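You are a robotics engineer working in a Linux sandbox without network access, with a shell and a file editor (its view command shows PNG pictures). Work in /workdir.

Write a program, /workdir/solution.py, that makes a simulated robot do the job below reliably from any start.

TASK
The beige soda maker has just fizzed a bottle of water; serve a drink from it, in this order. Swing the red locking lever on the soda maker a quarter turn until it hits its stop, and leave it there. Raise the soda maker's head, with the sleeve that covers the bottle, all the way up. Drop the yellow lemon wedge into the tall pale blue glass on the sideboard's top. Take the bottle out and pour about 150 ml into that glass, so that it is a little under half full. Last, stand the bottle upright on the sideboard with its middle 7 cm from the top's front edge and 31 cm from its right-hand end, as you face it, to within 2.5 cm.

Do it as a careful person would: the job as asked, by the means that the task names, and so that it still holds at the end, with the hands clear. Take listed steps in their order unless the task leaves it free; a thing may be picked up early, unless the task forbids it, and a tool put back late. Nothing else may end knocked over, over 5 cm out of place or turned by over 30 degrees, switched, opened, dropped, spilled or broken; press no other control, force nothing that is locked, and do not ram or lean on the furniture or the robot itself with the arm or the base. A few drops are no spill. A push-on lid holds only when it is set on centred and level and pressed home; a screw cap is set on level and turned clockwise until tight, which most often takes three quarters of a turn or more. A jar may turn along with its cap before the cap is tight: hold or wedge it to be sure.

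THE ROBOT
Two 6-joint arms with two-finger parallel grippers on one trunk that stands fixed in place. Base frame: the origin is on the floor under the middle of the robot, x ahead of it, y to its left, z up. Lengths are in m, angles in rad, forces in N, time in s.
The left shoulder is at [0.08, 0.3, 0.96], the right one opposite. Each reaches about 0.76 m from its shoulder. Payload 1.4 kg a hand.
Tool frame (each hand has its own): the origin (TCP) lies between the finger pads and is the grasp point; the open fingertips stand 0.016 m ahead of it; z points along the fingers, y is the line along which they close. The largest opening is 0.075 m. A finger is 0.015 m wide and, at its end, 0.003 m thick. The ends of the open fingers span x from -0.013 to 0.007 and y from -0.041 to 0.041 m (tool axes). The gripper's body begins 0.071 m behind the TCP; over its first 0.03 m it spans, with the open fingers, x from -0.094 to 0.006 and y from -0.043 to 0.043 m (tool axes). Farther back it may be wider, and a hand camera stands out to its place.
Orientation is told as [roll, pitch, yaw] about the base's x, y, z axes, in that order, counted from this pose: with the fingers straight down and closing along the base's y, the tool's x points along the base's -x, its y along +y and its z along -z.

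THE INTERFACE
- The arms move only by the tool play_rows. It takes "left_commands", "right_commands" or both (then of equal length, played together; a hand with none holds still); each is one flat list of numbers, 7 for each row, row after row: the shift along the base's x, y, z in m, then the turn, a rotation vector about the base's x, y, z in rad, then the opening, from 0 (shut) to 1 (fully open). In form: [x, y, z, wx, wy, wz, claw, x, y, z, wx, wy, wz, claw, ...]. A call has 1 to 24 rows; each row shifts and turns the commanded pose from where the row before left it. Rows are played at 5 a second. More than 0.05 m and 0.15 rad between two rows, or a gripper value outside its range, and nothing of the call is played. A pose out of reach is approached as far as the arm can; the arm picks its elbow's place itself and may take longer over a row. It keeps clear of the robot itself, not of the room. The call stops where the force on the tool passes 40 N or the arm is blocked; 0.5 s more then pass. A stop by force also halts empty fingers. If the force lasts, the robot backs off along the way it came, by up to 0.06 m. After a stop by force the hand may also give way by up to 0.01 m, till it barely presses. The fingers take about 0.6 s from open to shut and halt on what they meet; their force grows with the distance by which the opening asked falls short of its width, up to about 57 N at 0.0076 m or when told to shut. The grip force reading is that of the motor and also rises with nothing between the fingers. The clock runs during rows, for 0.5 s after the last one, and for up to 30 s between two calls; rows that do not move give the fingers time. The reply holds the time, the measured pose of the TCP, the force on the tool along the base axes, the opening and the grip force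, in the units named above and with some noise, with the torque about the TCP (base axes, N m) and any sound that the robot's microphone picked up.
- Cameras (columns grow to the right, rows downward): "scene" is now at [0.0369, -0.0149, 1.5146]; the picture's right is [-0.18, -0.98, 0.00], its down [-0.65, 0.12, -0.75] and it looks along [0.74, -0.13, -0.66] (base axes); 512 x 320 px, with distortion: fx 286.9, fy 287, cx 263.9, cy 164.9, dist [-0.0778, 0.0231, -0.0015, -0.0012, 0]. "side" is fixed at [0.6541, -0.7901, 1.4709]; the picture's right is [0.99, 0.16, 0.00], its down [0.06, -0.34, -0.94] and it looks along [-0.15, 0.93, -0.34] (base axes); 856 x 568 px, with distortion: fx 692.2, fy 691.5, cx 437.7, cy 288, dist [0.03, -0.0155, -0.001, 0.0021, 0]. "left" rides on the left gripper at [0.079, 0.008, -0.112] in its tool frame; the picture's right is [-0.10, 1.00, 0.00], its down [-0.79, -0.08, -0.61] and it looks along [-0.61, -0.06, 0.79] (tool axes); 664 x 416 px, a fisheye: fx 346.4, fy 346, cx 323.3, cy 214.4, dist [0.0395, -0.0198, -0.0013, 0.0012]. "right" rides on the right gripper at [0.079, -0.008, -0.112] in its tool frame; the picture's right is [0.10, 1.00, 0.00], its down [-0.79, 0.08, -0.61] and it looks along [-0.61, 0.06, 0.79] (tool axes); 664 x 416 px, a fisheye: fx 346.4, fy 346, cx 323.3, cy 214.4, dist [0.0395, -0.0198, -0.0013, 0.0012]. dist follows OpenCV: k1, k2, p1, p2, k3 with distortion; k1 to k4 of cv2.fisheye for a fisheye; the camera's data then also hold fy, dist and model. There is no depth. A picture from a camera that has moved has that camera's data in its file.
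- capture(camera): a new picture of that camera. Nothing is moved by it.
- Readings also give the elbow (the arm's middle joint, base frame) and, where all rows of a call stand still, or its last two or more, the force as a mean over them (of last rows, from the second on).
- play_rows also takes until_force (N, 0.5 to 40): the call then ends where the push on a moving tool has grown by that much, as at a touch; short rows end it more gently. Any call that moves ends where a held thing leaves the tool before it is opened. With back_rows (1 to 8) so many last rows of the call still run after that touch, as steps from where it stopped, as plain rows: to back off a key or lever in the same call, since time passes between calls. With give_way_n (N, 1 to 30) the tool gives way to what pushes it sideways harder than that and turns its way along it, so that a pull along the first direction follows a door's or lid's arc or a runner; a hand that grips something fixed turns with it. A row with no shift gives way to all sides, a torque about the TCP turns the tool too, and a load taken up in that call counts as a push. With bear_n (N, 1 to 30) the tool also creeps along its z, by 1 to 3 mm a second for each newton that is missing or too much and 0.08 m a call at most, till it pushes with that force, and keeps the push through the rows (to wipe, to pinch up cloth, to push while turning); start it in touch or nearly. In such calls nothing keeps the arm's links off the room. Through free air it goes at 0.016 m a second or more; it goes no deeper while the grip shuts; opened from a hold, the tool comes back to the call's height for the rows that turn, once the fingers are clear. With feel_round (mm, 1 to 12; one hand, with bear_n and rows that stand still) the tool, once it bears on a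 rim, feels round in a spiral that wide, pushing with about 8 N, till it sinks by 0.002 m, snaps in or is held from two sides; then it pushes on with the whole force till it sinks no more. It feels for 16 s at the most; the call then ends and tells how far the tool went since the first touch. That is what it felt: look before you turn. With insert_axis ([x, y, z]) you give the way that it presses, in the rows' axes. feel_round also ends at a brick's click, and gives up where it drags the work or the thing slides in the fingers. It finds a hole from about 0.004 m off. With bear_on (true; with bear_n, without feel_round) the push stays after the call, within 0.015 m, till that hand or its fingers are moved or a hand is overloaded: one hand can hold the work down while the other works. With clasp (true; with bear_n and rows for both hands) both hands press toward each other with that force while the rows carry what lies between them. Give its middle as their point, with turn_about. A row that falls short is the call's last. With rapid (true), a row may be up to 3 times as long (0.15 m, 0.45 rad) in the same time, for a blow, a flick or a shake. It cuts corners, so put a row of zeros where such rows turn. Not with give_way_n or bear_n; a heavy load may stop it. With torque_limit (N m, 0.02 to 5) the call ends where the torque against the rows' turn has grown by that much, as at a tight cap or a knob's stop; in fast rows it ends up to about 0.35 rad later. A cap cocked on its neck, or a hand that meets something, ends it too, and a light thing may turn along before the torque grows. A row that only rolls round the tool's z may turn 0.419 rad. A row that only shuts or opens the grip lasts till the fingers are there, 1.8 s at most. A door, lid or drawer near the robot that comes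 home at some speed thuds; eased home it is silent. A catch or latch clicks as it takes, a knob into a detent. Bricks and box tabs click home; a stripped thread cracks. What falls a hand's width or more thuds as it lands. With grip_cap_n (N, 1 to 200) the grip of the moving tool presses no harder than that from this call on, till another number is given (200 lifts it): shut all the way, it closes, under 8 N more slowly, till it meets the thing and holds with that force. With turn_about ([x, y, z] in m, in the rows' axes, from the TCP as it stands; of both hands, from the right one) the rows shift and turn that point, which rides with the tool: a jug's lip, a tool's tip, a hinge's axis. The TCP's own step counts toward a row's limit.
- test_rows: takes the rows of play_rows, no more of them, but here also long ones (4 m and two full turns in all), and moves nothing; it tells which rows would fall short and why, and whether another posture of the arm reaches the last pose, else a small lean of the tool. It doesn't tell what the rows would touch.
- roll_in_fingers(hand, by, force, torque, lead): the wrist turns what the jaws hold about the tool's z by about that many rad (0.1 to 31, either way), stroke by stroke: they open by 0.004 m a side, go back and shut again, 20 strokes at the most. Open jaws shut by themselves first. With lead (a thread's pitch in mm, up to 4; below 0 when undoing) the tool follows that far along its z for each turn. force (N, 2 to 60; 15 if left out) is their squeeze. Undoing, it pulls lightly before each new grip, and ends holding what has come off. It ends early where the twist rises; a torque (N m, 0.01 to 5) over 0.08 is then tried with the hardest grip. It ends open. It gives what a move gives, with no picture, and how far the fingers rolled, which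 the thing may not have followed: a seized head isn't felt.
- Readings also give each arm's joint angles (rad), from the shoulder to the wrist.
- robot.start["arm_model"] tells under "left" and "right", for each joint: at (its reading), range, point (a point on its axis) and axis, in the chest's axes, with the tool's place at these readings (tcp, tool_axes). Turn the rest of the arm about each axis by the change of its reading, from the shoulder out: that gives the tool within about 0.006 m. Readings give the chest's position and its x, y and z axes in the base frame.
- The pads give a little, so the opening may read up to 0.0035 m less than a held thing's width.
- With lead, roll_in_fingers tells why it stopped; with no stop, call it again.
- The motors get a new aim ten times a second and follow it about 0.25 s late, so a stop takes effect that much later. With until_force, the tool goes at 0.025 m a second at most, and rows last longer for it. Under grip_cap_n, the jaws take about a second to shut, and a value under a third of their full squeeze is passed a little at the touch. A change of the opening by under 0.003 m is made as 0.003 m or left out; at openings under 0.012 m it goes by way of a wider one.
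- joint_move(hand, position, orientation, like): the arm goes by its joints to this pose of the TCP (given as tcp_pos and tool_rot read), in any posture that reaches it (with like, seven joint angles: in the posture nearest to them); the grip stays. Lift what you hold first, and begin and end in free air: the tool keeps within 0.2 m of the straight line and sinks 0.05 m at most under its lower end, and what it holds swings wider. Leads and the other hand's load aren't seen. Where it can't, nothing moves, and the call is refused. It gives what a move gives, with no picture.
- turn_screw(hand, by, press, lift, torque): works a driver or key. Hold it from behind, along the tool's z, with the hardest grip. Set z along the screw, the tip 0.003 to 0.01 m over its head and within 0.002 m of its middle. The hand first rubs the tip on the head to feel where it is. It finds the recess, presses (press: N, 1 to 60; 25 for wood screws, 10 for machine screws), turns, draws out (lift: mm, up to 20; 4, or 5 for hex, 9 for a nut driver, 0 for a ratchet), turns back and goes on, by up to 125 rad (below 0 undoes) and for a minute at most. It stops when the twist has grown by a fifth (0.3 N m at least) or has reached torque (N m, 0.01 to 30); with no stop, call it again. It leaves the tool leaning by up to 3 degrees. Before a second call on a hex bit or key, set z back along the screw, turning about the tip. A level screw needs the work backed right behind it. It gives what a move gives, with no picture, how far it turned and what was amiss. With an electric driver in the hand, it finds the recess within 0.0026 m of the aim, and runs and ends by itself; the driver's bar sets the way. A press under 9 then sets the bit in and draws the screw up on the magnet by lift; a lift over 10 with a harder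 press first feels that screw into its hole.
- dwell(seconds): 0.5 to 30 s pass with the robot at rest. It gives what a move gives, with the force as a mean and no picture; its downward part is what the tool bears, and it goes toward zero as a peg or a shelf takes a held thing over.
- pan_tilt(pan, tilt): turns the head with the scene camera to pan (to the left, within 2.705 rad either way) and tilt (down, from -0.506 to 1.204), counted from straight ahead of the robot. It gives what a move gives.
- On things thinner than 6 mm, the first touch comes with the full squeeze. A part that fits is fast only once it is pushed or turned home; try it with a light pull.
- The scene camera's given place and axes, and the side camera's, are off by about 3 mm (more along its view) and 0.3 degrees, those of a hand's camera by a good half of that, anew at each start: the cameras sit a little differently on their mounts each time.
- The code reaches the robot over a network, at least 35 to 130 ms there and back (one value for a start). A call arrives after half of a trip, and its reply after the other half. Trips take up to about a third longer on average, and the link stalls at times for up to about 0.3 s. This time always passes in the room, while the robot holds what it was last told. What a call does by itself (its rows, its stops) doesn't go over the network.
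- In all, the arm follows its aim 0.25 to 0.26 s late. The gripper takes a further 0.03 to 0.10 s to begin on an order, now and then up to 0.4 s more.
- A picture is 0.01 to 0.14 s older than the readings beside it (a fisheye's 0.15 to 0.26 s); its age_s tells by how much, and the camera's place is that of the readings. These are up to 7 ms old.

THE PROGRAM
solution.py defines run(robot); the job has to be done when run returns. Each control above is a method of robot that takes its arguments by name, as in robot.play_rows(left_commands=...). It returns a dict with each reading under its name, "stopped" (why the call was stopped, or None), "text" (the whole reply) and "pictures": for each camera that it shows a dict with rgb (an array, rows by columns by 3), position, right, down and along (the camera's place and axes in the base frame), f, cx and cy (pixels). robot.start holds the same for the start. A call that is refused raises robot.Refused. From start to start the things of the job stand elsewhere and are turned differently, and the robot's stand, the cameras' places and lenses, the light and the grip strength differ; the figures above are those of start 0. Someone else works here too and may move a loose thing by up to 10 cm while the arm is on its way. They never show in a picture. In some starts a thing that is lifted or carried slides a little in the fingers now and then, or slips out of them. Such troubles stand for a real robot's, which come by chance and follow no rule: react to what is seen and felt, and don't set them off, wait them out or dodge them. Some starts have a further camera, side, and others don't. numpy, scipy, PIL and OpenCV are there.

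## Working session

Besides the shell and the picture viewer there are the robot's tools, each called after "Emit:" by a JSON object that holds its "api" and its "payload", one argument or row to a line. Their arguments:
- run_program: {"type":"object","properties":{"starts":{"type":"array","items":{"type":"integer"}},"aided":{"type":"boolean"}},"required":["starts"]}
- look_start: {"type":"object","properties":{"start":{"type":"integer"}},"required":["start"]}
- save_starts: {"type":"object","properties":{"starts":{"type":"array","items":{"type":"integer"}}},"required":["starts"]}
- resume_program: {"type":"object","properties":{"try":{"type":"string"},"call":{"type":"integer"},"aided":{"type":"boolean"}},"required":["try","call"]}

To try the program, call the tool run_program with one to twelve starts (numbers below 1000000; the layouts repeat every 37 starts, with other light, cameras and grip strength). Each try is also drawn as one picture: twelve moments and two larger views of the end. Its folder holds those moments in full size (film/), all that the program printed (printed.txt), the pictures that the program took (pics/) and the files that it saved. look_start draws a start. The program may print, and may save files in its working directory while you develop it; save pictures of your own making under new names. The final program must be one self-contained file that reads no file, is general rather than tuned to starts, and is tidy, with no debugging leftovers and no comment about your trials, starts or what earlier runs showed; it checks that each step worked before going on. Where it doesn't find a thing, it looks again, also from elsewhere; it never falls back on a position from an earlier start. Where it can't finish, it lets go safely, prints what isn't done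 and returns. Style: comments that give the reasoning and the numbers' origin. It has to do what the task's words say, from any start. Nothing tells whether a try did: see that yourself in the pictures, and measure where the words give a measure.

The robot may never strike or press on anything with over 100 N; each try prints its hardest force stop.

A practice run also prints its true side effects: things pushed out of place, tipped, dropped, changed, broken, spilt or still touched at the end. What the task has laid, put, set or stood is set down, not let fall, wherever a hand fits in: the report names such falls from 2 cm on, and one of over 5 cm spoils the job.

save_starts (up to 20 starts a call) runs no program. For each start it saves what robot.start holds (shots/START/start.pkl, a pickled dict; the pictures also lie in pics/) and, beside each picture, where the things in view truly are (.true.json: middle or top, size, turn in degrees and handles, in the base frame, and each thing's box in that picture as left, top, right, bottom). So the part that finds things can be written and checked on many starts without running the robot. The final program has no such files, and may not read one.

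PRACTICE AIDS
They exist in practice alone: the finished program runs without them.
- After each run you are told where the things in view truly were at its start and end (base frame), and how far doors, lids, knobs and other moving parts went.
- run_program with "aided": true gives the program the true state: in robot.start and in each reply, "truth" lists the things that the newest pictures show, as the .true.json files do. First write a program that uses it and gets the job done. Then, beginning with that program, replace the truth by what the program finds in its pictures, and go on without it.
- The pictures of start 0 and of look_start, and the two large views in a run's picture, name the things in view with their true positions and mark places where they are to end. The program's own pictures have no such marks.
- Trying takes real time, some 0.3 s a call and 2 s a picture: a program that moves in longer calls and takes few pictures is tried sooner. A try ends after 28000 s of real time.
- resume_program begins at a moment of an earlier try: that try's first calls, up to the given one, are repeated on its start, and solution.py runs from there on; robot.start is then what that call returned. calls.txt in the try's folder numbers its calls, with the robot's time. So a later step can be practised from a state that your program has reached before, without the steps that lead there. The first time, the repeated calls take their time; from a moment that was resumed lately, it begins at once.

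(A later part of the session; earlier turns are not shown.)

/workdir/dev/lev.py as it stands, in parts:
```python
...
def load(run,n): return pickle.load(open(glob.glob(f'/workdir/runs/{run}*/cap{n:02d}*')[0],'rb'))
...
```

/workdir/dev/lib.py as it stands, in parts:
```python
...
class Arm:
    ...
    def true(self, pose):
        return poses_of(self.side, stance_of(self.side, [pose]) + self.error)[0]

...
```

View /workdir/v/a.png

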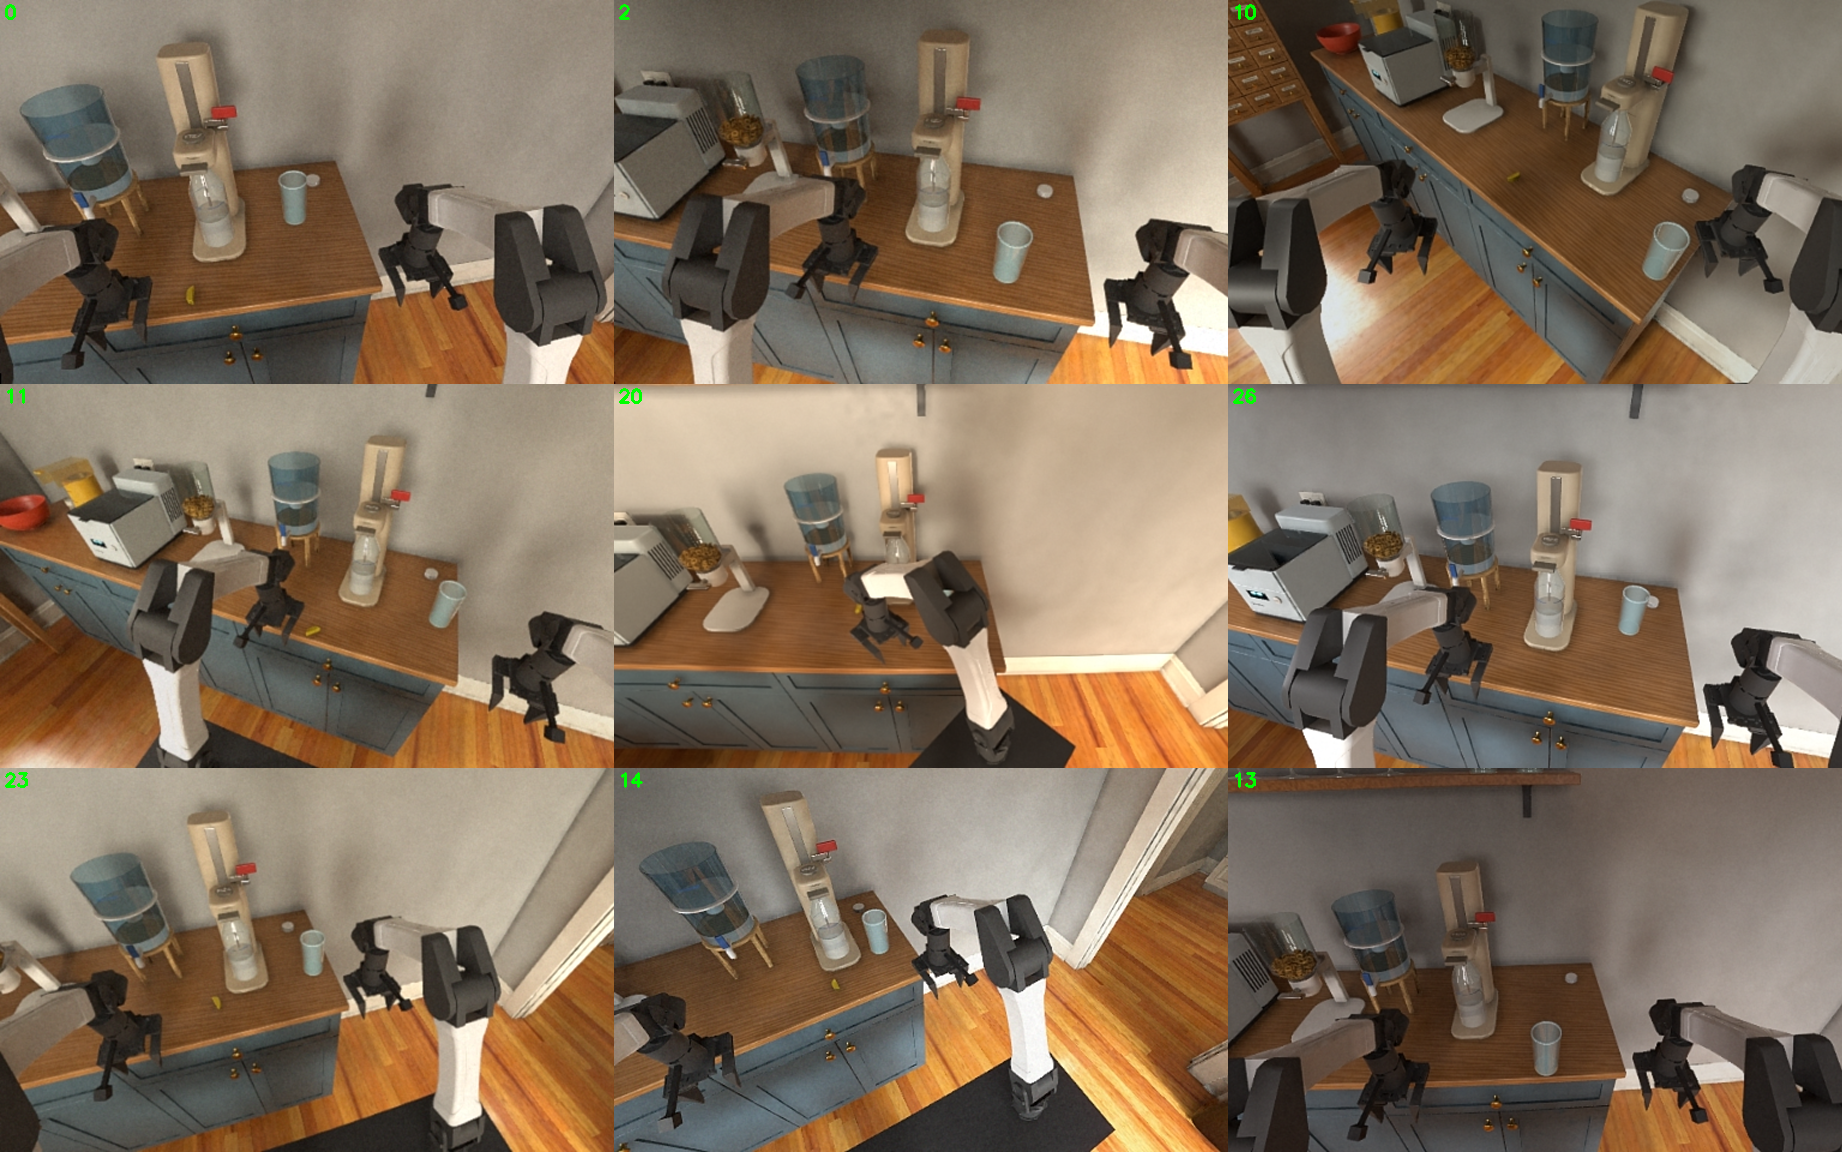

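```bash
cd /workdir && cat dev/lever_search.py; for r in 004 005 006 007 008; do echo == $r; cut -c1-230 runs/${r}_*/log.txt | head -40; done; ls runs/008*
```

```text
import sys;sys.path[:0]=['/workdir','/workdir/dev']
exec(open('/workdir/src/10_geom.py').read())
from geo import load,frame
def maker_blocks(O,yaw):
    M=about(2,yaw);W=lambda a,b:O+M@[a,b,0]
    return [block(W(0.1075,0),yaw,0.05,0.05,0.86,1.3,0.028),block(W(0.003,0),yaw,0.053,0.04,1.104,1.156,0.025),post(W(0.005,0),0.022,1.15,1.163),
      block(W(-0.06,0),yaw,0.015,0.025,1.122,1.133),post(O,0.04,0.87,1.06),post(O,0.025,1.06,1.11),block(W(0.075,-0.055),yaw,0.032,0.014,1.14,1.153)]
def flag_blocks(O,yaw,th):
    M=about(2,yaw);piv=O+M@[0.05,-0.058,0];u=M@about(2,th)@[0,-1,0]
    return [block(piv+0.006*u,yaw+th,0.004,0.024,1.173,1.197)],[block(piv-0.017*u,yaw+th,0.005,0.023,1.156,1.168)]
def push(O,yaw,R,gap,sign,r,ths):
    M=about(2,yaw);piv=O+M@[0.05,-0.058,1.188];tip=finger_points(gap,sign,[0.016]);out=[]
    if gap==0: tip=np.r_[tip,finger_points(gap,-sign,[0.016])]
    V=tip@R.T
    for th in ths:
        u=M@about(2,th)@[0,-1,0];n=np.cross(UP,u)*np.sign(r)
        w=np.exp(V@n/0.001);v=(w@V)/w.sum();v[2]=V[:,2].mean()
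        out.append((piv+r*u-0.004*n-v,R))
    return out
def best(side,O,yaw,r,ths):
    res=[];B=maker_blocks(O,yaw);az0=bearing(side,O+about(2,yaw)@[0.05,-0.058,0])
    for da in deg(np.arange(-40,41,10)):
      for pitch in deg([-20,-10,0,10,20]):
        for roll in deg([-90,-45,0,45,90]):
          for gap,sign in ((0,1),(0.075,1),(0.075,-1)):
            R=aim(az0+da,pitch,roll);ps=push(O,yaw,R,gap,sign,r,ths);Q,sp=joints_for(side,ps)
            if sp.min()<0.006: continue
            hb=hand_balls(side,gap);c=clearance(side,Q,hb,B).min()
            if c<0: continue
            far=hb[hb[:,2]<0]
            for (p,R),th in zip(ps,ths):
                f,l=flag_blocks(O,yaw,th);P=p+far[:,:3]@R.T
                c=min(c,(distance_to(f,P)-far[:,3]).min()+0.004,(distance_to(l,P)-far[:,3]).min()+0.004)
            res.append((min(c,sp.min()),c,sp.min(),round(np.degrees(az0+da-yaw)),round(np.degrees(pitch)),round(np.degrees(roll)),gap,sign))
    res.sort(reverse=True)
    return [tuple(round(x*1000) for x in r[:3])+r[3:] for r in res[:2]]
for i in (0,2,5,11,13,14,22,1,10,25,20):
    s,T=load(i);O,M,yaw=frame(T)
    for side in SIDE:
        a=best(side,O,yaw,0.021,deg([0,30,60,90]));b=best(side,O,yaw,0.021,deg([0,30,55]));c=best(side,O,yaw,-0.012,deg([45,70,90]))
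        if a or b or c: print(i,side,'A',a,'| A55',b[:1],'| B',c)
== 004
 t=1.4 left to [0.42 0.3  0.98] err mm [-1.9 -0.8  1.3] deg [-0.  -0.2  0.1] F [-8.1, -0.6, -3.4] T [0.0, -0.01, 0.06] gap 0.0751 0.0
 t=5.2 left to [0.45 0.25 1.1 ] err mm [1.2 0.2 1.2] deg [0.4 0.5 0.2] F [2.0, 0.1, 0.9] T [0.05, 0.01, 0.03] gap 0.0751 0.2
 t=7.1 left to [0.516 0.152 1.12 ] err mm [-3.6  0.2 -3.4] deg [ 0.4  0.8 -0.3] F [-3.7, 1.4, -1.0] T [0.04, 0.05, -0.01] gap 0.0751 0.0
 t=8.9 left to [0.556 0.122 1.2  ] err mm [-2.7  0.5  3.5] deg [-0.   0.  -0.3] F [-3.0, 2.1, -2.9] T [0.02, -0.05, -0.05] gap 0.0751 0.1
 t=10.8 left to [0.636 0.082 1.22 ] err mm [-3.2  2.4  0.6] deg [0.1 0.2 0.1] F [-4.8, 1.2, -3.8] T [-0.03, 0.06, 0.03] gap 0.0751 0.1
 t=12.6 left to [0.556 0.122 1.24 ] err mm [-0.6 -1.6 -0.2] deg [-0.  -0.1  0. ] F [-0.9, 0.5, -0.6] T [-0.05, 0.01, 0.01] gap 0.0751 0.1
 t=14.7 left to [0.516 0.142 1.1  ] err mm [ 0.6 -2.2 -1.5] deg [ 0.5  0.4 -0. ] F [3.1, -2.5, 2.3] T [0.06, 0.02, 0.01] gap 0.0751 0.1
 t=16.9 left to [0.556 0.142 0.95 ] err mm [-0.9 -1.8  6.9] deg [-0.2 -0.6  0.3] F [-0.3, -0.1, 2.2] T [0.02, 0.03, 0.03] gap 0.0751 0.1
   !! stopped in row 10 (left hand): the arm was blocked; the commanded pose is now the measured one ['the left forearm leant on something, up to 19 N', 'stops so far: 1', 'stopped in row 10 (left hand): the arm was blocked; the c
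 t=19.5 left to [0.486 0.182 0.93 ] err mm [ 0.  -5.7 18.7] deg [-1.  -3.9 -0.2] F [-0.4, -0.8, -1.3] T [-0.05, 0.0, 0.04] gap 0.0751 0.1
   !! None ['stops so far: 1']
 t=21.2 left to [0.42 0.3  1.  ] err mm [ 2.5 -0.5 -2.8] deg [ 0.2 -0.8  0. ] F [-0.8, 0.1, -0.6] T [-0.04, -0.05, 0.03] gap 0.0751 0.2
   !! None ['stops so far: 1']
 t=22.6 right to [ 0.42 -0.3   0.98] err mm [-1.5  0.1  0.6] deg [ 0.  -0.3 -0.1] F [-8.5, 0.4, -2.9] T [-0.02, -0.09, -0.06] gap 0.0751 0.0
   !! None ['stops so far: 1']
 t=26.3 right to [ 0.45 -0.25  1.1 ] err mm [ 1.6 -0.8 -2. ] deg [-0.2  0.4  0.1] F [4.7, 0.8, 1.4] T [-0.02, 0.04, -0.06] gap 0.0751 0.0
   !! None ['stops so far: 1']
 t=29.4 right to [ 0.636 -0.038  1.2  ] err mm [-2.5 -3.7  5.5] deg [ 0.3 -0.4 -0.6] F [-6.8, -2.0, -3.2] T [0.06, -0.02, -0.03] gap 0.0751 0.0
   !! None ['right hand out of reach, approached as far as the arm can: row 4 (row 4: the arm is stretched; short by 0.005 m and 0.052 rad)', 'stops so far: 1']
 t=30.9 right to [ 0.586 -0.038  1.2  ] err mm [  6.7   0.4 -12.2] deg [ 2.  -0.6  0.8] F [3.1, 1.1, 0.3] T [-0.02, 0.1, 0.05] gap 0.0751 0.0
   !! None ['stops so far: 1']
 t=33.1 right to [ 0.556 -0.078  1.05 ] err mm [ 3.5 -2.1 -0.4] deg [ 1.1 -2.9  0.8] F [-6.4, -3.9, -4.0] T [0.0, -0.05, 0.05] gap 0.0751 0.1
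== 005
[7 16s] pre right at [-0.0251 -0.1138  1.1897] err [-1.3 -3.4  1.7] [-0.2 -0.2 -0.5] F [-4.6, -1.5, -1.3] T [-0.08, -0.02, -0.04] gap 0.0 43.2 | lever 0.0 piv [0.706, -0.031, 1.16] head 0.135
[8 16s] fix pre 0.76 527 shift [ 13.3  -0.4 -18.8] twist [-3.   2.2  0.4] +- [0.4 0.6 0.5 1.  2.  2.7]
[11 20s] near right at [ 0.0143 -0.0869  1.1876] err [-0.5  0.4 -0.4] [ 0.1 -0.1  0.1] F [-4.2, -1.7, 0.8] T [-0.03, 0.02, 0.04] gap 0.0 43.9 | lever 0.0 piv [0.706, -0.031, 1.16] head 0.135
[12 20s] fix near 0.71 550 shift [ 12.6   1.3 -19.5] twist [-3.1  2.2 -0.3] +- [0.3 0.4 0.6 1.1 2.8 2. ]
[14 22s] th0 right at [ 0.0276 -0.0802  1.1886] err [-0.1 -0.6  0.6] [-0.  -0.2 -0.3] F [-9.4, -1.8, -3.4] T [0.0, -0.09, -0.07] gap 0.0 43.3 | lever 1.2 piv [0.706, -0.031, 1.16] head 0.135
[16 23s] th10 right at [ 0.0309 -0.0804  1.1888] err [-0.5 -0.4  0.8] [ 0.  -0.1 -0.3] F [-11.3, -2.5, -3.7] T [-0.02, -0.13, -0.04] gap 0.0 43.6 | lever 10.8 piv [0.706, -0.031, 1.16] head 0.135
[18 24s] th20 right at [ 0.0357 -0.0797  1.1889] err [0.2 0.6 0.9] [ 0.  -0.1 -0.3] F [-11.0, -3.0, -2.9] T [-0.03, -0.1, -0.03] gap 0.0 43.7 | lever 23.5 piv [0.706, -0.031, 1.16] head 0.135
[20 25s] th30 right at [ 0.0394 -0.0813  1.1888] err [-2.7  3.   0.8] [-0.  -0.1  0.5] F [-10.3, -2.6, -3.2] T [-0.02, -0.09, -0.06] gap 0.0 44.6 | lever 31.6 piv [0.706, -0.031, 1.16] head 0.135
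[22 26s] th40 right at [ 0.0427 -0.0832  1.1887] err [-6.5  5.7  0.7] [-0.3  0.4  1.8] F [-13.3, -3.8, -3.6] T [0.0, -0.06, -0.05] gap 0.0 44.1 | lever 35.8 piv [0.707, -0.032, 1.16] head 0.135
[24 27s] th50 right at [ 0.0469 -0.0829  1.1889] err [-6.   5.   0.9] [-0.4  0.4  1.7] F [-13.8, -3.8, -4.4] T [-0.02, -0.07, 0.03] gap 0.0 43.3 | lever 47.9 piv [0.71, -0.033, 1.16] head 0.135
[26 28s] th60 right at [ 0.0528 -0.0832  1.1891] err [-2.8  2.2  1.1] [-0.2  0.2  0.6] F [-16.0, -5.6, -5.0] T [-0.03, -0.05, 0.1] gap 0.0 43.9 | lever 63.6 piv [0.71, -0.033, 1.16] head 0.135
[28 29s] th70 right at [ 0.0568 -0.0824  1.1888] err [-1.  -0.1  0.8] [-0.1 -0.   0.3] F [-11.7, -4.2, -4.1] T [0.01, -0.1, 0.07] gap 0.0 43.6 | lever 69.3 piv [0.71, -0.033, 1.16] head 0.135
[30 30s] th80 right at [ 0.0598 -0.0809  1.1892] err [ 0.4 -1.9  1.2] [-0.1 -0.2 -0.2] F [-15.5, -4.8, -4.8] T [0.02, -0.14, 0.04] gap 0.0 43.9 | lever 75.3 piv [0.71, -0.033, 1.16] head 0.135
[32 31s] th90 right at [ 0.0623 -0.0809  1.1911] err [ 1.9 -5.5  3.1] [ 0.  -0.5 -0.9] F [-12.5, -4.8, -3.5] T [0.02, -0.12, 0.05] gap 0.0 43.9 | lever 75.3 piv [0.71, -0.033, 1.16] head 0.135
[34 32s] th100 right at [ 0.0646 -0.0807  1.1925] err [ 3.8 -9.   4.5] [ 0.1 -0.6 -1.3] F [-12.8, -5.6, -4.4] T [-0.02, -0.09, 0.06] gap 0.0 43.3 | lever 75.7 piv [0.71, -0.033, 1.16] head 0.135
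[36 35s] after right at [ 0.0143 -0.1001  1.1794] err [ 4.9  2.5 -8.6] [-0.4  1.3 -0.4] F [7.3, 1.4, 1.7] T [-0.04, 0.03, -0.05] gap 0.0 44.0 | lever 77.3 piv [0.71, -0.033, 1.16] head 0.135
[37 35s] fix after 0.7 506 shift [  7.    7.4 -20.5] twist [-2.9  2.2 -1.7] +- [0.3 0.5 0.7 1.1 3.  2.2]
[41 41s] fix tab 0.68 829 shift [  8.5  10.5 -20.5] twist [-4.7  2.2 -2.3] +- [0.5 0.7 0.4 0.8 1.7 2.1]
[43 44s] under right at [-0.0725 -0.0009  1.1533] err [-0.3  0.4  1.1] [ 0.  -0.2  0. ] F [-3.8, -1.3, 0.0] T [-0.07, 0.01, -0.04] gap 0.075 0.1 | lever 77.3 piv [0.71, -0.033, 1.16] head 0.135
[46 46s] dz0.008 right at [-0.0718 -0.0005  1.1573] err [ 0.4  0.8 -2.9] [-0.2  0.   0.1] F [-1.9, -1.1, -2.4] T [0.02, -0.13, -0.02] gap 0.075 0.0 | lever 77.3 piv [0.71, -0.033, 1.16] head 0.135
[48 47s] dz0.015 right at [-0.0707 -0.0002  1.1612] err [ 1.5  1.1 -6. ] [-0.4  0.5  0.1] F [-1.9, 0.5, -0.8] T [-0.01, -0.03, 0.01] gap 0.075 0.1 | lever 77.3 piv [0.71, -0.033, 1.16] head 0.135
[50 48s] dz0.03 right at [-0.0692  0.0006  1.1617] err [  3.    1.9 -20.5] [-1.5  2.2  0.1] F [-4.3, -1.6, -3.3] T [0.06, -0.13, -0.03] gap 0.075 0.0 | lever 77.3 piv [0.71, -0.033, 1.16] head 0.135
[52 49s] dz0.06 right at [-0.0673  0.002   1.1617] err [  4.9   3.3 -50.5] [-4.1  6.7  0.1] F [-5.4, -3.2, -7.6] T [0.13, -0.07, 0.0] gap 0.075 0.0 | lever 77.3 piv [0.71, -0.033, 1.16] head 0.135
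[54 51s] dz0.1 right at [-0.063   0.0049  1.1609] err [  9.2   6.2 -91.3] [-7.6 12.4  0.1] F [-7.1, -4.9, -12.3] T [0.33, -0.2, -0.07] gap 0.075 0.5 | lever 77.3 piv [0.71, -0.033, 1.16] head 0.135
[55 53s]    !! ['stopped in row 4 (right hand): the arm was blocked (hand on something outside); the commanded pose is now the measured one']
[56 53s] dz0.125 right at [-0.062   0.0061  1.1475] err [0. 0. 0.] [0. 0. 0.] F [-0.7, -0.1, -0.1] T [-0.06, 0.09, 0.04] gap 0.075 0.2 | lever 77.3 piv [0.71, -0.033, 1.16] head 0.135
[57 58s]    !! ['stopped in row 18 (right hand): the arm was blocked (hand on something outside); the commanded pose is now the measured one']
[58 58s] dz0.135 right at [-0.0567  0.0103  1.1526] err [0. 0. 0.] [0. 0. 0.] F [-4.4, -2.4, -5.3] T [0.03, 0.09, -0.01] gap 0.075 0.0 | lever 77.3 piv [0.705, -0.032, 1.16] head 0.135
[59 64s]    !! ['stopped in row 22 (right hand): the arm was blocked (hand on something outside); the commanded pose is now the measured one']
[60 64s] dz0.14 right at [-0.0521  0.0111  1.1501] err [0. 0. 0.] [0. 0. 0.] F [-7.0, -4.0, -4.9] T [0.1, -0.03, 0.0] gap 0.075 0.0 | lever 77.3 piv [0.7, -0.031, 1.16] head 0.135
[61 70s]    !! ['stopped in row 23 (right hand): the arm was blocked (hand on something outside); the commanded pose is now the measured one']
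[62 70s] dz0.145 right at [-0.0519  0.0118  1.1493] err [0. 0. 0.] [0. 0. 0.] F [-6.1, -4.0, -8.8] T [0.19, -0.2, 0.05] gap 0.075 1.0 | lever 77.3 piv [0.698, -0.031, 1.16] head 0.135
[63 75s]    !! ['stopped in row 20 (right hand): the arm was blocked (hand on something outside); the commanded pose is now the measured one']
[64 75s] dz0.15 right at [-0.0517  0.0121  1.1487] err [0. 0. 0.] [0. 0. 0.] F [-8.7, -5.1, -10.7] T [0.27, -0.26, 0.04] gap 0.075 0.1 | lever 77.3 piv [0.698, -0.03, 1.16] head 0.135
[65 81s]    !! ['stopped in row 24 (right hand): the arm was blocked (hand on something outside); the commanded pose is now the measured one']
[66 81s] up right at [-0.1133 -0.0114  1.1571] err [0. 0. 0.] [0. 0. 0.] F [-0.2, -1.3, -1.3] T [-0.07, 0.13, 0.01] gap 0.075 0.1 | lever 77.3 piv [0.66, -0.042, 1.16] head 0.135
== 006
[2 35s] fix pre 0.68 533 shift [ 10.2   3.3 -19.8] twist [-3.1  3.3  0.6] +- [0.4 0.5 0.6 1.2 2.9 2.2]
[7 42s] near right at [ 0.062  -0.0889  1.1814] err [ 1.   0.8 -3.6] [-0.2  0.5  0.1] F [-15.5, -3.5, -5.7] T [0.05, -0.13, 0.01] gap 0.0 43.6 | lever 77.3 piv [0.71, -0.033, 1.16] head 0.135
[8 42s] fix near 0.74 434 shift [ 12.    1.1 -21. ] twist [-2.8  2.2  0.1] +- [0.3 0.3 0.4 1.1 2.6 1.9]
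[10 44s] k0 right at [ 0.061  -0.0827  1.1861] err [-0.6 -1.1  1.1] [ 0.1 -0.1 -0.1] F [-16.2, -3.9, -4.4] T [0.03, -0.03, -0.01] gap 0.0 43.5 | lever 77.3 piv [0.71, -0.033, 1.16] head 0.135
[10 44s] {'name': 'soda bottle', 'centre': [0.658, 0.023, 0.989], 'size': [0.08, 0.08, 0.23], 'yaw': -178.0, 'tilt': 0, 'foot_top_z': [0.874, 1.104]}
[12 44s] k5 right at [ 0.0627 -0.0797  1.1853] err [ 0.8 -3.   0.3] [ 0.1 -0.2 -0.4] F [-10.7, -2.7, -4.4] T [0.03, -0.09, 0.1] gap 0.0 44.1 | lever 77.8 piv [0.71, -0.033, 1.16] head 0.135
[12 44s] {'name': 'soda bottle', 'centre': [0.658, 0.023, 0.989], 'size': [0.08, 0.08, 0.23], 'yaw': -178.0, 'tilt': 0, 'foot_top_z': [0.874, 1.104]}
[14 46s] k10 right at [ 0.0658 -0.0791  1.1852] err [ 3.5 -7.3  0.2] [ 0.2 -0.  -1.1] F [-11.9, -4.4, -3.9] T [0.04, -0.05, 0.03] gap 0.0 43.6 | lever 77.8 piv [0.71, -0.033, 1.16] head 0.135
[14 46s] {'name': 'soda bottle', 'centre': [0.658, 0.023, 0.989], 'size': [0.08, 0.08, 0.23], 'yaw': -178.0, 'tilt': 0, 'foot_top_z': [0.874, 1.104]}
[16 46s] k15 right at [ 0.0681 -0.0766  1.1838] err [ 5.5 -9.7 -1.2] [ 0.2 -0.  -1.6] F [-11.2, -4.2, -3.9] T [0.04, -0.07, 0.0] gap 0.0 44.1 | lever 82.1 piv [0.71, -0.033, 1.16] head 0.135
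[16 46s] {'name': 'soda bottle', 'centre': [0.658, 0.023, 0.989], 'size': [0.08, 0.08, 0.23], 'yaw': -178.0, 'tilt': 0, 'foot_top_z': [0.874, 1.104]}
[18 48s] k20 right at [ 0.0677 -0.0729  1.1876] err [  4.7 -11.    2.6] [ 0.3 -0.3 -1.9] F [-10.6, -3.3, -3.0] T [0.05, -0.12, 0.03] gap 0.0 43.5 | lever 88.7 piv [0.71, -0.033, 1.16] head 0.135
[18 48s] {'name': 'soda bottle', 'centre': [0.658, 0.023, 0.989], 'size': [0.08, 0.08, 0.23], 'yaw': -178.0, 'tilt': 0, 'foot_top_z': [0.874, 1.104]}
[20 48s] k25 right at [ 0.0693 -0.0679  1.1854] err [  5.8 -11.    0.4] [ 0.3 -0.  -2.1] F [-15.1, -4.7, -5.5] T [0.09, -0.1, -0.12] gap 0.0 43.4 | lever 90.0 piv [0.71, -0.033, 1.16] head 0.135
[20 48s] {'name': 'soda bottle', 'centre': [0.658, 0.023, 0.989], 'size': [0.08, 0.08, 0.23], 'yaw': -178.0, 'tilt': 0, 'foot_top_z': [0.874, 1.104]}
[21 50s]    !! ['stopped in row 1 (right hand): the force on the tool passed its limit at 40 N (the readings are from after the stop); the commanded pose is now the measured one']
[22 50s] k30 right at [ 0.0772 -0.0663  1.1571] err [0. 0. 0.] [0. 0. 0.] F [9.0, 2.5, 1.1] T [0.04, 0.05, -0.03] gap 0.0 0.1 | lever 90.0 piv [0.71, -0.033, 1.16] head 0.135
[22 50s] {'name': 'soda bottle', 'centre': [0.658, 0.023, 0.989], 'size': [0.08, 0.08, 0.23], 'yaw': -178.0, 'tilt': 0, 'foot_top_z': [0.874, 1.104]}
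[23 51s]    !! ['stopped in row 6 (right hand): the force on the tool passed its limit at 40 N (the readings are from after the stop); the commanded pose is now the measured one']
[24 51s] k35 right at [ 0.075  -0.0639  1.1611] err [0. 0. 0.] [0. 0. 0.] F [9.0, 2.0, 0.5] T [-0.01, 0.1, -0.01] gap 0.0 0.0 | lever 89.9 piv [0.71, -0.033, 1.16] head 0.135
[24 51s] {'name': 'soda bottle', 'centre': [0.658, 0.023, 0.989], 'size': [0.08, 0.08, 0.23], 'yaw': -178.0, 'tilt': 0, 'foot_top_z': [0.874, 1.104]}
[25 53s]    !! ['stopped in row 4 (right hand): the force on the tool passed its limit at 40 N (the readings are from after the stop); the commanded pose is now the measured one']
[26 53s] k40 right at [ 0.0677 -0.0652  1.1871] err [0. 0. 0.] [0. 0. 0.] F [-15.6, -4.1, -6.3] T [0.03, -0.07, -0.06] gap 0.0 0.1 | lever 89.9 piv [0.71, -0.033, 1.16] head 0.135
[26 53s] {'name': 'soda bottle', 'centre': [0.658, 0.023, 0.989], 'size': [0.08, 0.08, 0.23], 'yaw': -178.0, 'tilt': 0, 'foot_top_z': [0.874, 1.104]}
[28 56s] after right at [ 0.0108 -0.1187  1.1839] err [ 1.4  3.9 -1.1] [-0.6  0.2  0. ] F [8.1, 2.5, 3.9] T [-0.04, 0.05, -0.03] gap 0.0 0.1 | lever 83.8 piv [0.71, -0.033, 1.16] head 0.135
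[29 56s] fix after 0.54 367 shift [ 12.    1.1 -21. ] twist [-2.8  2.2  0.1] +- [0.5 0.8 1.3 2.2 5.4 3.3]
[33 62s] fix tab 0.69 839 shift [ 10.1   2.3 -20. ] twist [-4.8  2.3 -0.4] +- [0.5 0.7 0.4 0.8 1.6 2.2]
[35 66s] under right at [-0.0732 -0.0017  1.1524] err [-1.  -0.5  0.2] [-0.2 -0.1 -0.1] F [-4.4, -3.0, -2.4] T [0.0, -0.06, -0.08] gap 0.0749 0.0 | lever 83.8 piv [0.71, -0.033, 1.16] head 0.135
[37 67s] dz0.008 right at [-0.0719 -0.0009  1.1578] err [ 0.3  0.3 -2.4] [-0.4  0.1 -0. ] F [-3.6, -1.4, -1.0] T [-0.02, -0.06, -0.03] gap 0.0749 0.1 | lever 83.8 piv [0.71, -0.033, 1.16] head 0.135
[39 68s] dz0.015 right at [-0.0713 -0.0005  1.1616] err [ 0.9  0.7 -5.6] [-0.6  0.5  0. ] F [-4.4, -2.0, -3.3] T [0.0, -0.14, -0.05] gap 0.0749 0.4 | lever 83.8 piv [0.71, -0.033, 1.16] head 0.135
[41 69s] dz0.025 right at [-0.0701  0.0001  1.1619] err [  2.1   1.4 -15.3] [-1.4  1.8 -0. ] F [-4.7, -1.0, -3.1] T [0.06, -0.1, -0.06] gap 0.0749 0.4 | lever 83.8 piv [0.71, -0.033, 1.16] head 0.135
[43 70s] dz0.035 right at [-0.069   0.0004  1.1621] err [  3.2   1.7 -25.1] [-2.3  3.3 -0. ] F [-6.1, -3.5, -3.3] T [0.1, -0.07, -0.07] gap 0.0749 0.8 | lever 83.8 piv [0.71, -0.033, 1.16] head 0.135
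[45 72s] dz0.05 right at [-0.0681  0.0009  1.1619] err [  4.1   2.3 -40.3] [-3.6  5.5 -0.1] F [-8.4, -5.1, -7.0] T [0.19, -0.24, -0.02] gap 0.075 2.0 | lever 83.8 piv [0.71, -0.033, 1.16] head 0.135
[46 74s]    !! ['stopped in row 4 (right hand): the arm was blocked (hand on something outside); the commanded pose is now the measured one']
[47 74s] dz0.08 right at [-0.066   0.0028  1.1528] err [0. 0. 0.] [0. 0. 0.] F [0.2, 0.5, 0.0] T [-0.07, 0.08, 0.01] gap 0.0749 0.0 | lever 83.8 piv [0.71, -0.033, 1.16] head 0.135
[48 74s] fix top 0.65 913 shift [  6.2   2.3 -21.4] twist [-4.8  2.8  0.5] +- [0.3 0.4 0.3 0.7 1.2 1.6]
[52 81s] up right at [-0.1489 -0.0228  1.2931] err [ 0.7 -0.8 10.9] [ 0.4 -2.  -0. ] F [1.0, -0.7, 0.8] T [-0.05, -0.03, 0.05] gap 0.0749 0.1 | lever 83.8 piv [0.699, -0.038, 1.16] head 0.135
== 007
[1 49s] begin right at [ 0.0707 -0.0675  1.1791] err [0. 0. 0.] [0. 0. 0.] F [-22.6, -7.8, -6.7] T [0.03, 0.11, 0.03] gap 0.0 44.0 | lever 90.0 piv [0.71, -0.033, 1.16] head 0.135
[3 50s] off10 right at [ 0.0717 -0.0654  1.1687] err [ -1.2  12.  -10.4] [-0.3  1.1  1.5] F [10.6, 2.9, 2.2] T [-0.04, 0.2, -0.09] gap 0.0 43.5 | lever 90.0 piv [0.71, -0.033, 1.16] head 0.135
[5 51s] off20 right at [ 0.0723 -0.0722  1.1685] err [ -2.4  15.  -10.6] [-0.4  0.9  1.9] F [1.6, -0.2, -1.4] T [0.03, 0.03, -0.03] gap 0.0 44.0 | lever 90.0 piv [0.71, -0.033, 1.16] head 0.135
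[7 52s] off30 right at [ 0.073  -0.0828  1.1713] err [-3.3 14.1 -7.8] [-0.4  0.8  1.8] F [4.1, 1.1, 0.3] T [0.02, 0.1, -0.08] gap 0.0 43.8 | lever 90.0 piv [0.71, -0.033, 1.16] head 0.135
[9 55s] after right at [ 0.0205 -0.1118  1.1789] err [-3.3 14.1 -0.7] [-0.4  0.2  1.8] F [8.6, 1.6, 3.6] T [-0.01, 0.1, -0.03] gap 0.0 44.3 | lever 90.0 piv [0.71, -0.033, 1.16] head 0.135
[10 55s] fix after 0.55 375 shift [ 12.    1.1 -21. ] twist [-2.8  2.2  0.1] +- [0.5 0.8 1.2 2.  5.2 3.3]
[14 62s] fix tab 0.7 790 shift [ 10.1   2.3 -19.8] twist [-4.8  2.3 -0.3] +- [0.5 0.7 0.5 0.9 1.7 2.3]
[18 67s] under right at [-0.0726 -0.0005  1.1526] err [-0.3  0.8  0.4] [-0.3 -0.   0.6] F [-2.6, -2.5, 0.8] T [-0.06, -0.03, 0.01] gap 0.075 0.1 | lever 90.0 piv [0.71, -0.033, 1.16] head 0.135
[20 68s] dz0.008 right at [-0.0712 -0.0008  1.1567] err [ 1.1  0.5 -3.5] [-0.   0.3  0.4] F [-6.3, -3.1, -2.4] T [0.02, -0.11, 0.01] gap 0.075 0.0 | lever 90.0 piv [0.71, -0.033, 1.16] head 0.135
[22 69s] dz0.015 right at [-0.0705 -0.      1.1611] err [ 1.7  1.3 -6.1] [-0.1  0.6  0.3] F [-3.9, -2.4, -2.7] T [-0.01, -0.05, 0.07] gap 0.075 0.0 | lever 90.0 piv [0.71, -0.033, 1.16] head 0.135
[24 70s] dz0.025 right at [-0.0693  0.0007  1.1623] err [  2.9   2.1 -14.9] [-0.8  1.8  0.3] F [-4.7, -2.6, -3.8] T [0.1, -0.11, 0.04] gap 0.075 0.1 | lever 90.0 piv [0.71, -0.033, 1.16] head 0.135
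[26 71s] dz0.035 right at [-0.0687  0.0009  1.1626] err [  3.5   2.3 -24.6] [-1.7  3.1  0.3] F [-3.6, -1.0, -4.4] T [0.15, -0.12, 0.06] gap 0.075 0.1 | lever 90.0 piv [0.71, -0.033, 1.16] head 0.135
[28 72s] dz0.05 right at [-0.0675  0.0017  1.1626] err [  4.7   3.1 -39.6] [-2.9  5.2  0.3] F [-6.0, -3.2, -7.3] T [0.14, -0.18, 0.07] gap 0.075 0.0 | lever 90.0 piv [0.71, -0.033, 1.16] head 0.135
[29 72s] fix top 0.68 810 shift [  8.9   3.7 -22.5] twist [-4.8  2.5  0.4] +- [0.3 0.5 0.3 0.7 1.5 1.9]
[32 77s] up right at [-0.148  -0.0041  1.1412] err [-2.6 13.4 -6.7] [-0.5  0.5  2.3] F [4.8, 2.1, 0.8] T [-0.03, 0.05, 0.07] gap 0.075 0.1 | lever 90.0 piv [0.71, -0.033, 1.16] head 0.135
[34 88s] end right at [-0.148  -0.0041  1.1412] err [-2.6 13.4 -6.7] [-0.5  0.5  2.3] F [4.8, 2.1, 0.8] T [-0.03, 0.05, 0.07] gap 0.075 0.1 | lever 90.0 piv [0.71, -0.033, 1.16] head 0.135
== 008
[2 62s] fix pre 0.67 790 shift [ 10.6   1.8 -20. ] twist [-4.8  2.1 -0.3] +- [0.5 0.7 0.5 0.9 1.7 2.3]
[7 68s] under right at [-0.072  -0.0013  1.1523] err [ 0.2 -0.   0.1] [ 0.1 -0.   0.1] F [-1.9, -0.4, -1.6] T [-0.1, 0.01, -0.01] gap 0.075 0.0 | lever 90.0 piv [0.71, -0.033, 1.16] head 0.135
[9 70s] F2 right at [-0.0723 -0.0005  1.1625] err [  3.4   3.  -21. ] [-1.4  2.1  0.2] F [-1.6, -0.7, -4.1] T [0.08, -0.12, 0.02] gap 0.075 0.0 | lever 90.0 piv [0.71, -0.033, 1.16] head 0.135
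[9 70s]    pitch 0.8932708229534586 {'name': 'soda bottle', 'centre': [0.658, 0.023, 0.989], 'size': [0.08, 0.08, 0.23], 'yaw': -178.0, 'tilt': 0, 'foot_top_z': [0.874, 1.104]}
[11 71s] F4 right at [-0.0717 -0.0006  1.1636] err [  8.5   5.6 -43.1] [-3.6  5.   0.3] F [-2.6, -1.4, -5.1] T [0.02, -0.03, 0.05] gap 0.075 0.0 | lever 90.0 piv [0.71, -0.033, 1.16] head 0.135
[11 71s]    pitch 0.8398236738528116 {'name': 'soda bottle', 'centre': [0.658, 0.023, 0.989], 'size': [0.08, 0.08, 0.23], 'yaw': -178.0, 'tilt': 0, 'foot_top_z': [0.874, 1.104]}
[13 72s] F6 right at [-0.072   0.      1.1649] err [ 13.7   9.6 -64.7] [-6.   7.9  0.2] F [-2.5, -1.8, -8.0] T [-0.03, -0.01, 0.07] gap 0.075 0.1 | lever 90.0 piv [0.71, -0.033, 1.16] head 0.135
[13 72s]    pitch 0.7332501062478916 {'name': 'soda bottle', 'centre': [0.658, 0.023, 0.989], 'size': [0.08, 0.08, 0.23], 'yaw': -178.0, 'tilt': 0, 'foot_top_z': [0.874, 1.104]}
[14 74s]    !! ['stopped in row 2 (right hand): the arm was blocked (hand on something outside); the commanded pose is now the measured one']
[15 74s] F7 right at [-0.0712  0.0002  1.1562] err [0. 0. 0.] [0. 0. 0.] F [0.0, -0.2, 0.1] T [-0.1, 0.09, 0.0] gap 0.075 0.1 | lever 90.0 piv [0.71, -0.033, 1.16] head 0.135
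[15 74s]    pitch -0.928079192452201 {'name': 'soda bottle', 'centre': [0.658, 0.023, 0.989], 'size': [0.08, 0.08, 0.23], 'yaw': -178.0, 'tilt': 0, 'foot_top_z': [0.874, 1.104]}
[16 74s] fix top 0.66 821 shift [ 10.5   3.2 -22. ] twist [-4.8  2.5 -0. ] +- [0.3 0.5 0.3 0.8 1.4 1.9]
[19 78s] up right at [-0.1457 -0.0172  1.1463] err [2.7 2.1 4.1] [ 0.9 -0.5  0.1] F [3.9, 1.5, 0.8] T [-0.01, 0.05, 0.04] gap 0.075 0.1 | lever 90.0 piv [0.71, -0.033, 1.16] head 0.135
[21 89s] end right at [-0.1457 -0.0172  1.1463] err [2.7 2.1 4.1] [ 0.9 -0.5  0.1] F [3.9, 1.5, 0.8] T [-0.01, 0.05, 0.04] gap 0.075 0.1 | lever 90.0 piv [0.71, -0.033, 1.16] head 0.135
calls.txt
cap01_scene_.pkl
cap02_right_pre.pkl
cap03_scene_F2.pkl
cap04_scene_F4.pkl
cap05_scene_F6.pkl
cap06_scene_F7.pkl
cap07_right_top.pkl
cap08_side_top.pkl
cap09_right_up.pkl
cap10_scene_end.pkl
film
film.png
log.txt
pics
printed.txt
raw.txt
solution.py
states.pkl
```

```bash
cd /workdir && python3 -c "
import json,glob
for f in glob.glob('shots/0/pics/*scene.true.json'):
    for t in json.load(open(f))['things']: print(t)
"; tail -5 runs/034*/raw.txt | cut -c1-900
```

```text
{'name': 'soda maker catch', 'centre': [0.706, 0.069, 1.176], 'handles': [[0.706, 0.064, 1.187]], 'moves': 'turns', 'axis': [0.0, 0.0, 1.0], 'pivot': [0.706, 0.064, 1.16], 'now': 0.0, 'shut_open': [0.0, 90.0], 'box': [169, 87, 198, 106]}
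{'name': 'soda maker head', 'centre': [0.657, 0.122, 1.132], 'handles': [[0.592, 0.122, 1.128]], 'moves': 'slides', 'axis': [0.0, 0.0, -1.0], 'now': 0.135, 'shut_open': [0.0, 0.138], 'box': [144, 106, 181, 172]}
{'name': 'lemon wedge', 'centre': [0.495, 0.181, 0.867], 'size': [0.044, 0.014, 0.014], 'yaw': 3.0, 'tilt': 0, 'foot_top_z': [0.86, 0.874], 'box': [155, 238, 162, 254]}
{'name': 'tall glass', 'centre': [0.708, -0.077, 0.925], 'size': [0.072, 0.07, 0.13], 'yaw': 60.0, 'tilt': 0, 'foot_top_z': [0.86, 0.99], 'box': [232, 142, 256, 188]}
{'name': 'soda bottle', 'centre': [0.656, 0.122, 0.989], 'size': [0.08, 0.08, 0.23], 'yaw': 180.0, 'tilt': 0, 'foot_top_z': [0.874, 1.104], 'box': [157, 140, 196, 207]}
{'name': 'sideboard', 'top': [0.511, 0.76, 0.86], 'size': [0.1, 1.96], 'yaw': -180.0}
{'name': 'filter spigot', 'centre': [0.644, 0.382, 1.044], 'handles': [[0.644, 0.382, 1.055]], 'moves': 'turns', 'axis': [0.0, -1.0, 0.0], 'pivot': [0.644, 0.382, 1.024], 'now': 0.0, 'shut_open': [0.0, 60.0], 'box': [60, 160, 74, 174]}
{'name': 'linen cupboard drawer', 'centre': [0.624, 0.1, 0.733], 'handles': [[0.444, 0.1, 0.756]], 'moves': 'slides', 'axis': [-1.0, 0.0, 0.0], 'now': 0.0, 'shut_open': [0.0, 0.304], 'box': [74, 243, 310, 304]}
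{'name': 'water filter', 'centre': [0.734, 0.382, 0.99], 'size': [0.156, 0.201, 0.26], 'yaw': -90.0, 'tilt': 0, 'foot_top_z': [0.86, 1.12], 'box': [42, 116, 125, 197]}
{'name': 'dispenser knob', 'centre': [0.606, 0.62, 1.026], 'handles': [[0.602, 0.62, 1.026]], 'moves': 'turns', 'axis': [1.0, 0.0, 0.0], 'pivot': [0.626, 0.62, 1.026], 'now': 0.0, 'shut_open': [0.0, 360.0]}
{'name': 'fizz button', 'centre': [0.661, 0.122, 1.159], 'moves': 'slides', 'axis': [0.0, 0.0, -1.0], 'now': -0.0, 'shut_open': [0.0, 0.003], 'box': [152, 109, 171, 121]}
{'name': 'soda maker', 'centre': [0.701, 0.122, 1.08], 'size': [0.131, 0.23, 0.44], 'yaw': -90.0, 'tilt': 0, 'foot_top_z': [0.86, 1.3], 'box': [129, 35, 205, 219]}
{'name': 'cereal dispenser', 'centre': [0.676, 0.62, 1.035], 'size': [0.17, 0.2, 0.35], 'yaw': -90.0, 'tilt': 0, 'foot_top_z': [0.86, 1.21], 'box': [-3, 142, 45, 211]}
{'name': 'filter reservoir', 'centre': [0.756, 0.382, 1.145], 'size': [0.16, 0.16, 0.15], 'yaw': -90.0, 'tilt': 0, 'foot_top_z': [1.07, 1.22], 'box': [15, 69, 102, 138]}
64 capture {'camera': 'right'} taken
65 play_rows {'right_commands': 7} time_s: 293.3 | left_tcp_pos: [0.3418, 0.3022, 1.0591] | left_tool_rot: [0.051, -1.176, -0.042] | left_force: [0.5, 0.1, -0.1] | left_ft_torque: [0.0, -0.03, 0.01] | left_finger_gap: 0.0746 | left_grasp_force: 0.1 | left_joint angles: [0.003, -0.808, 0.0, 2.423, 0.349, 1.587, -0.016] | left_elbow: [-0.111, 0.3009, 1.1431] | right_tcp_pos: [0.4225, -0.003, 1.1329] | right_tool_rot: [2.963, -1.352, -2.241] | right_force: [2.3, 2.7, 0.4] | right_ft_torque: [0.08, -0.02, -0.03] | right_finger_gap: 0.0747 | right_grasp_force: 0.1 | right_joint angles: [0.661, -0.105, 0.0, 2.314, -0.853, 1.515, 0.051] | right_elbow: [0.054, -0.3051, 1.2228] | right joints allow a turn about the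 tool's z of: [1.92, -1.92] | chest position: [0.0001, 0.0001, 0.96] | chest axes: [[1.0, 0.0, 0.0], [0.0, 1.0, 0.0], [0.0, 0.0, 1.0]] | head pan, tilt: [-0.291, 0.803]
66 capture {'camera': 'right'} taken
67 capture {'camera': 'scene'} taken
68 capture {'camera': 'side'} taken
```

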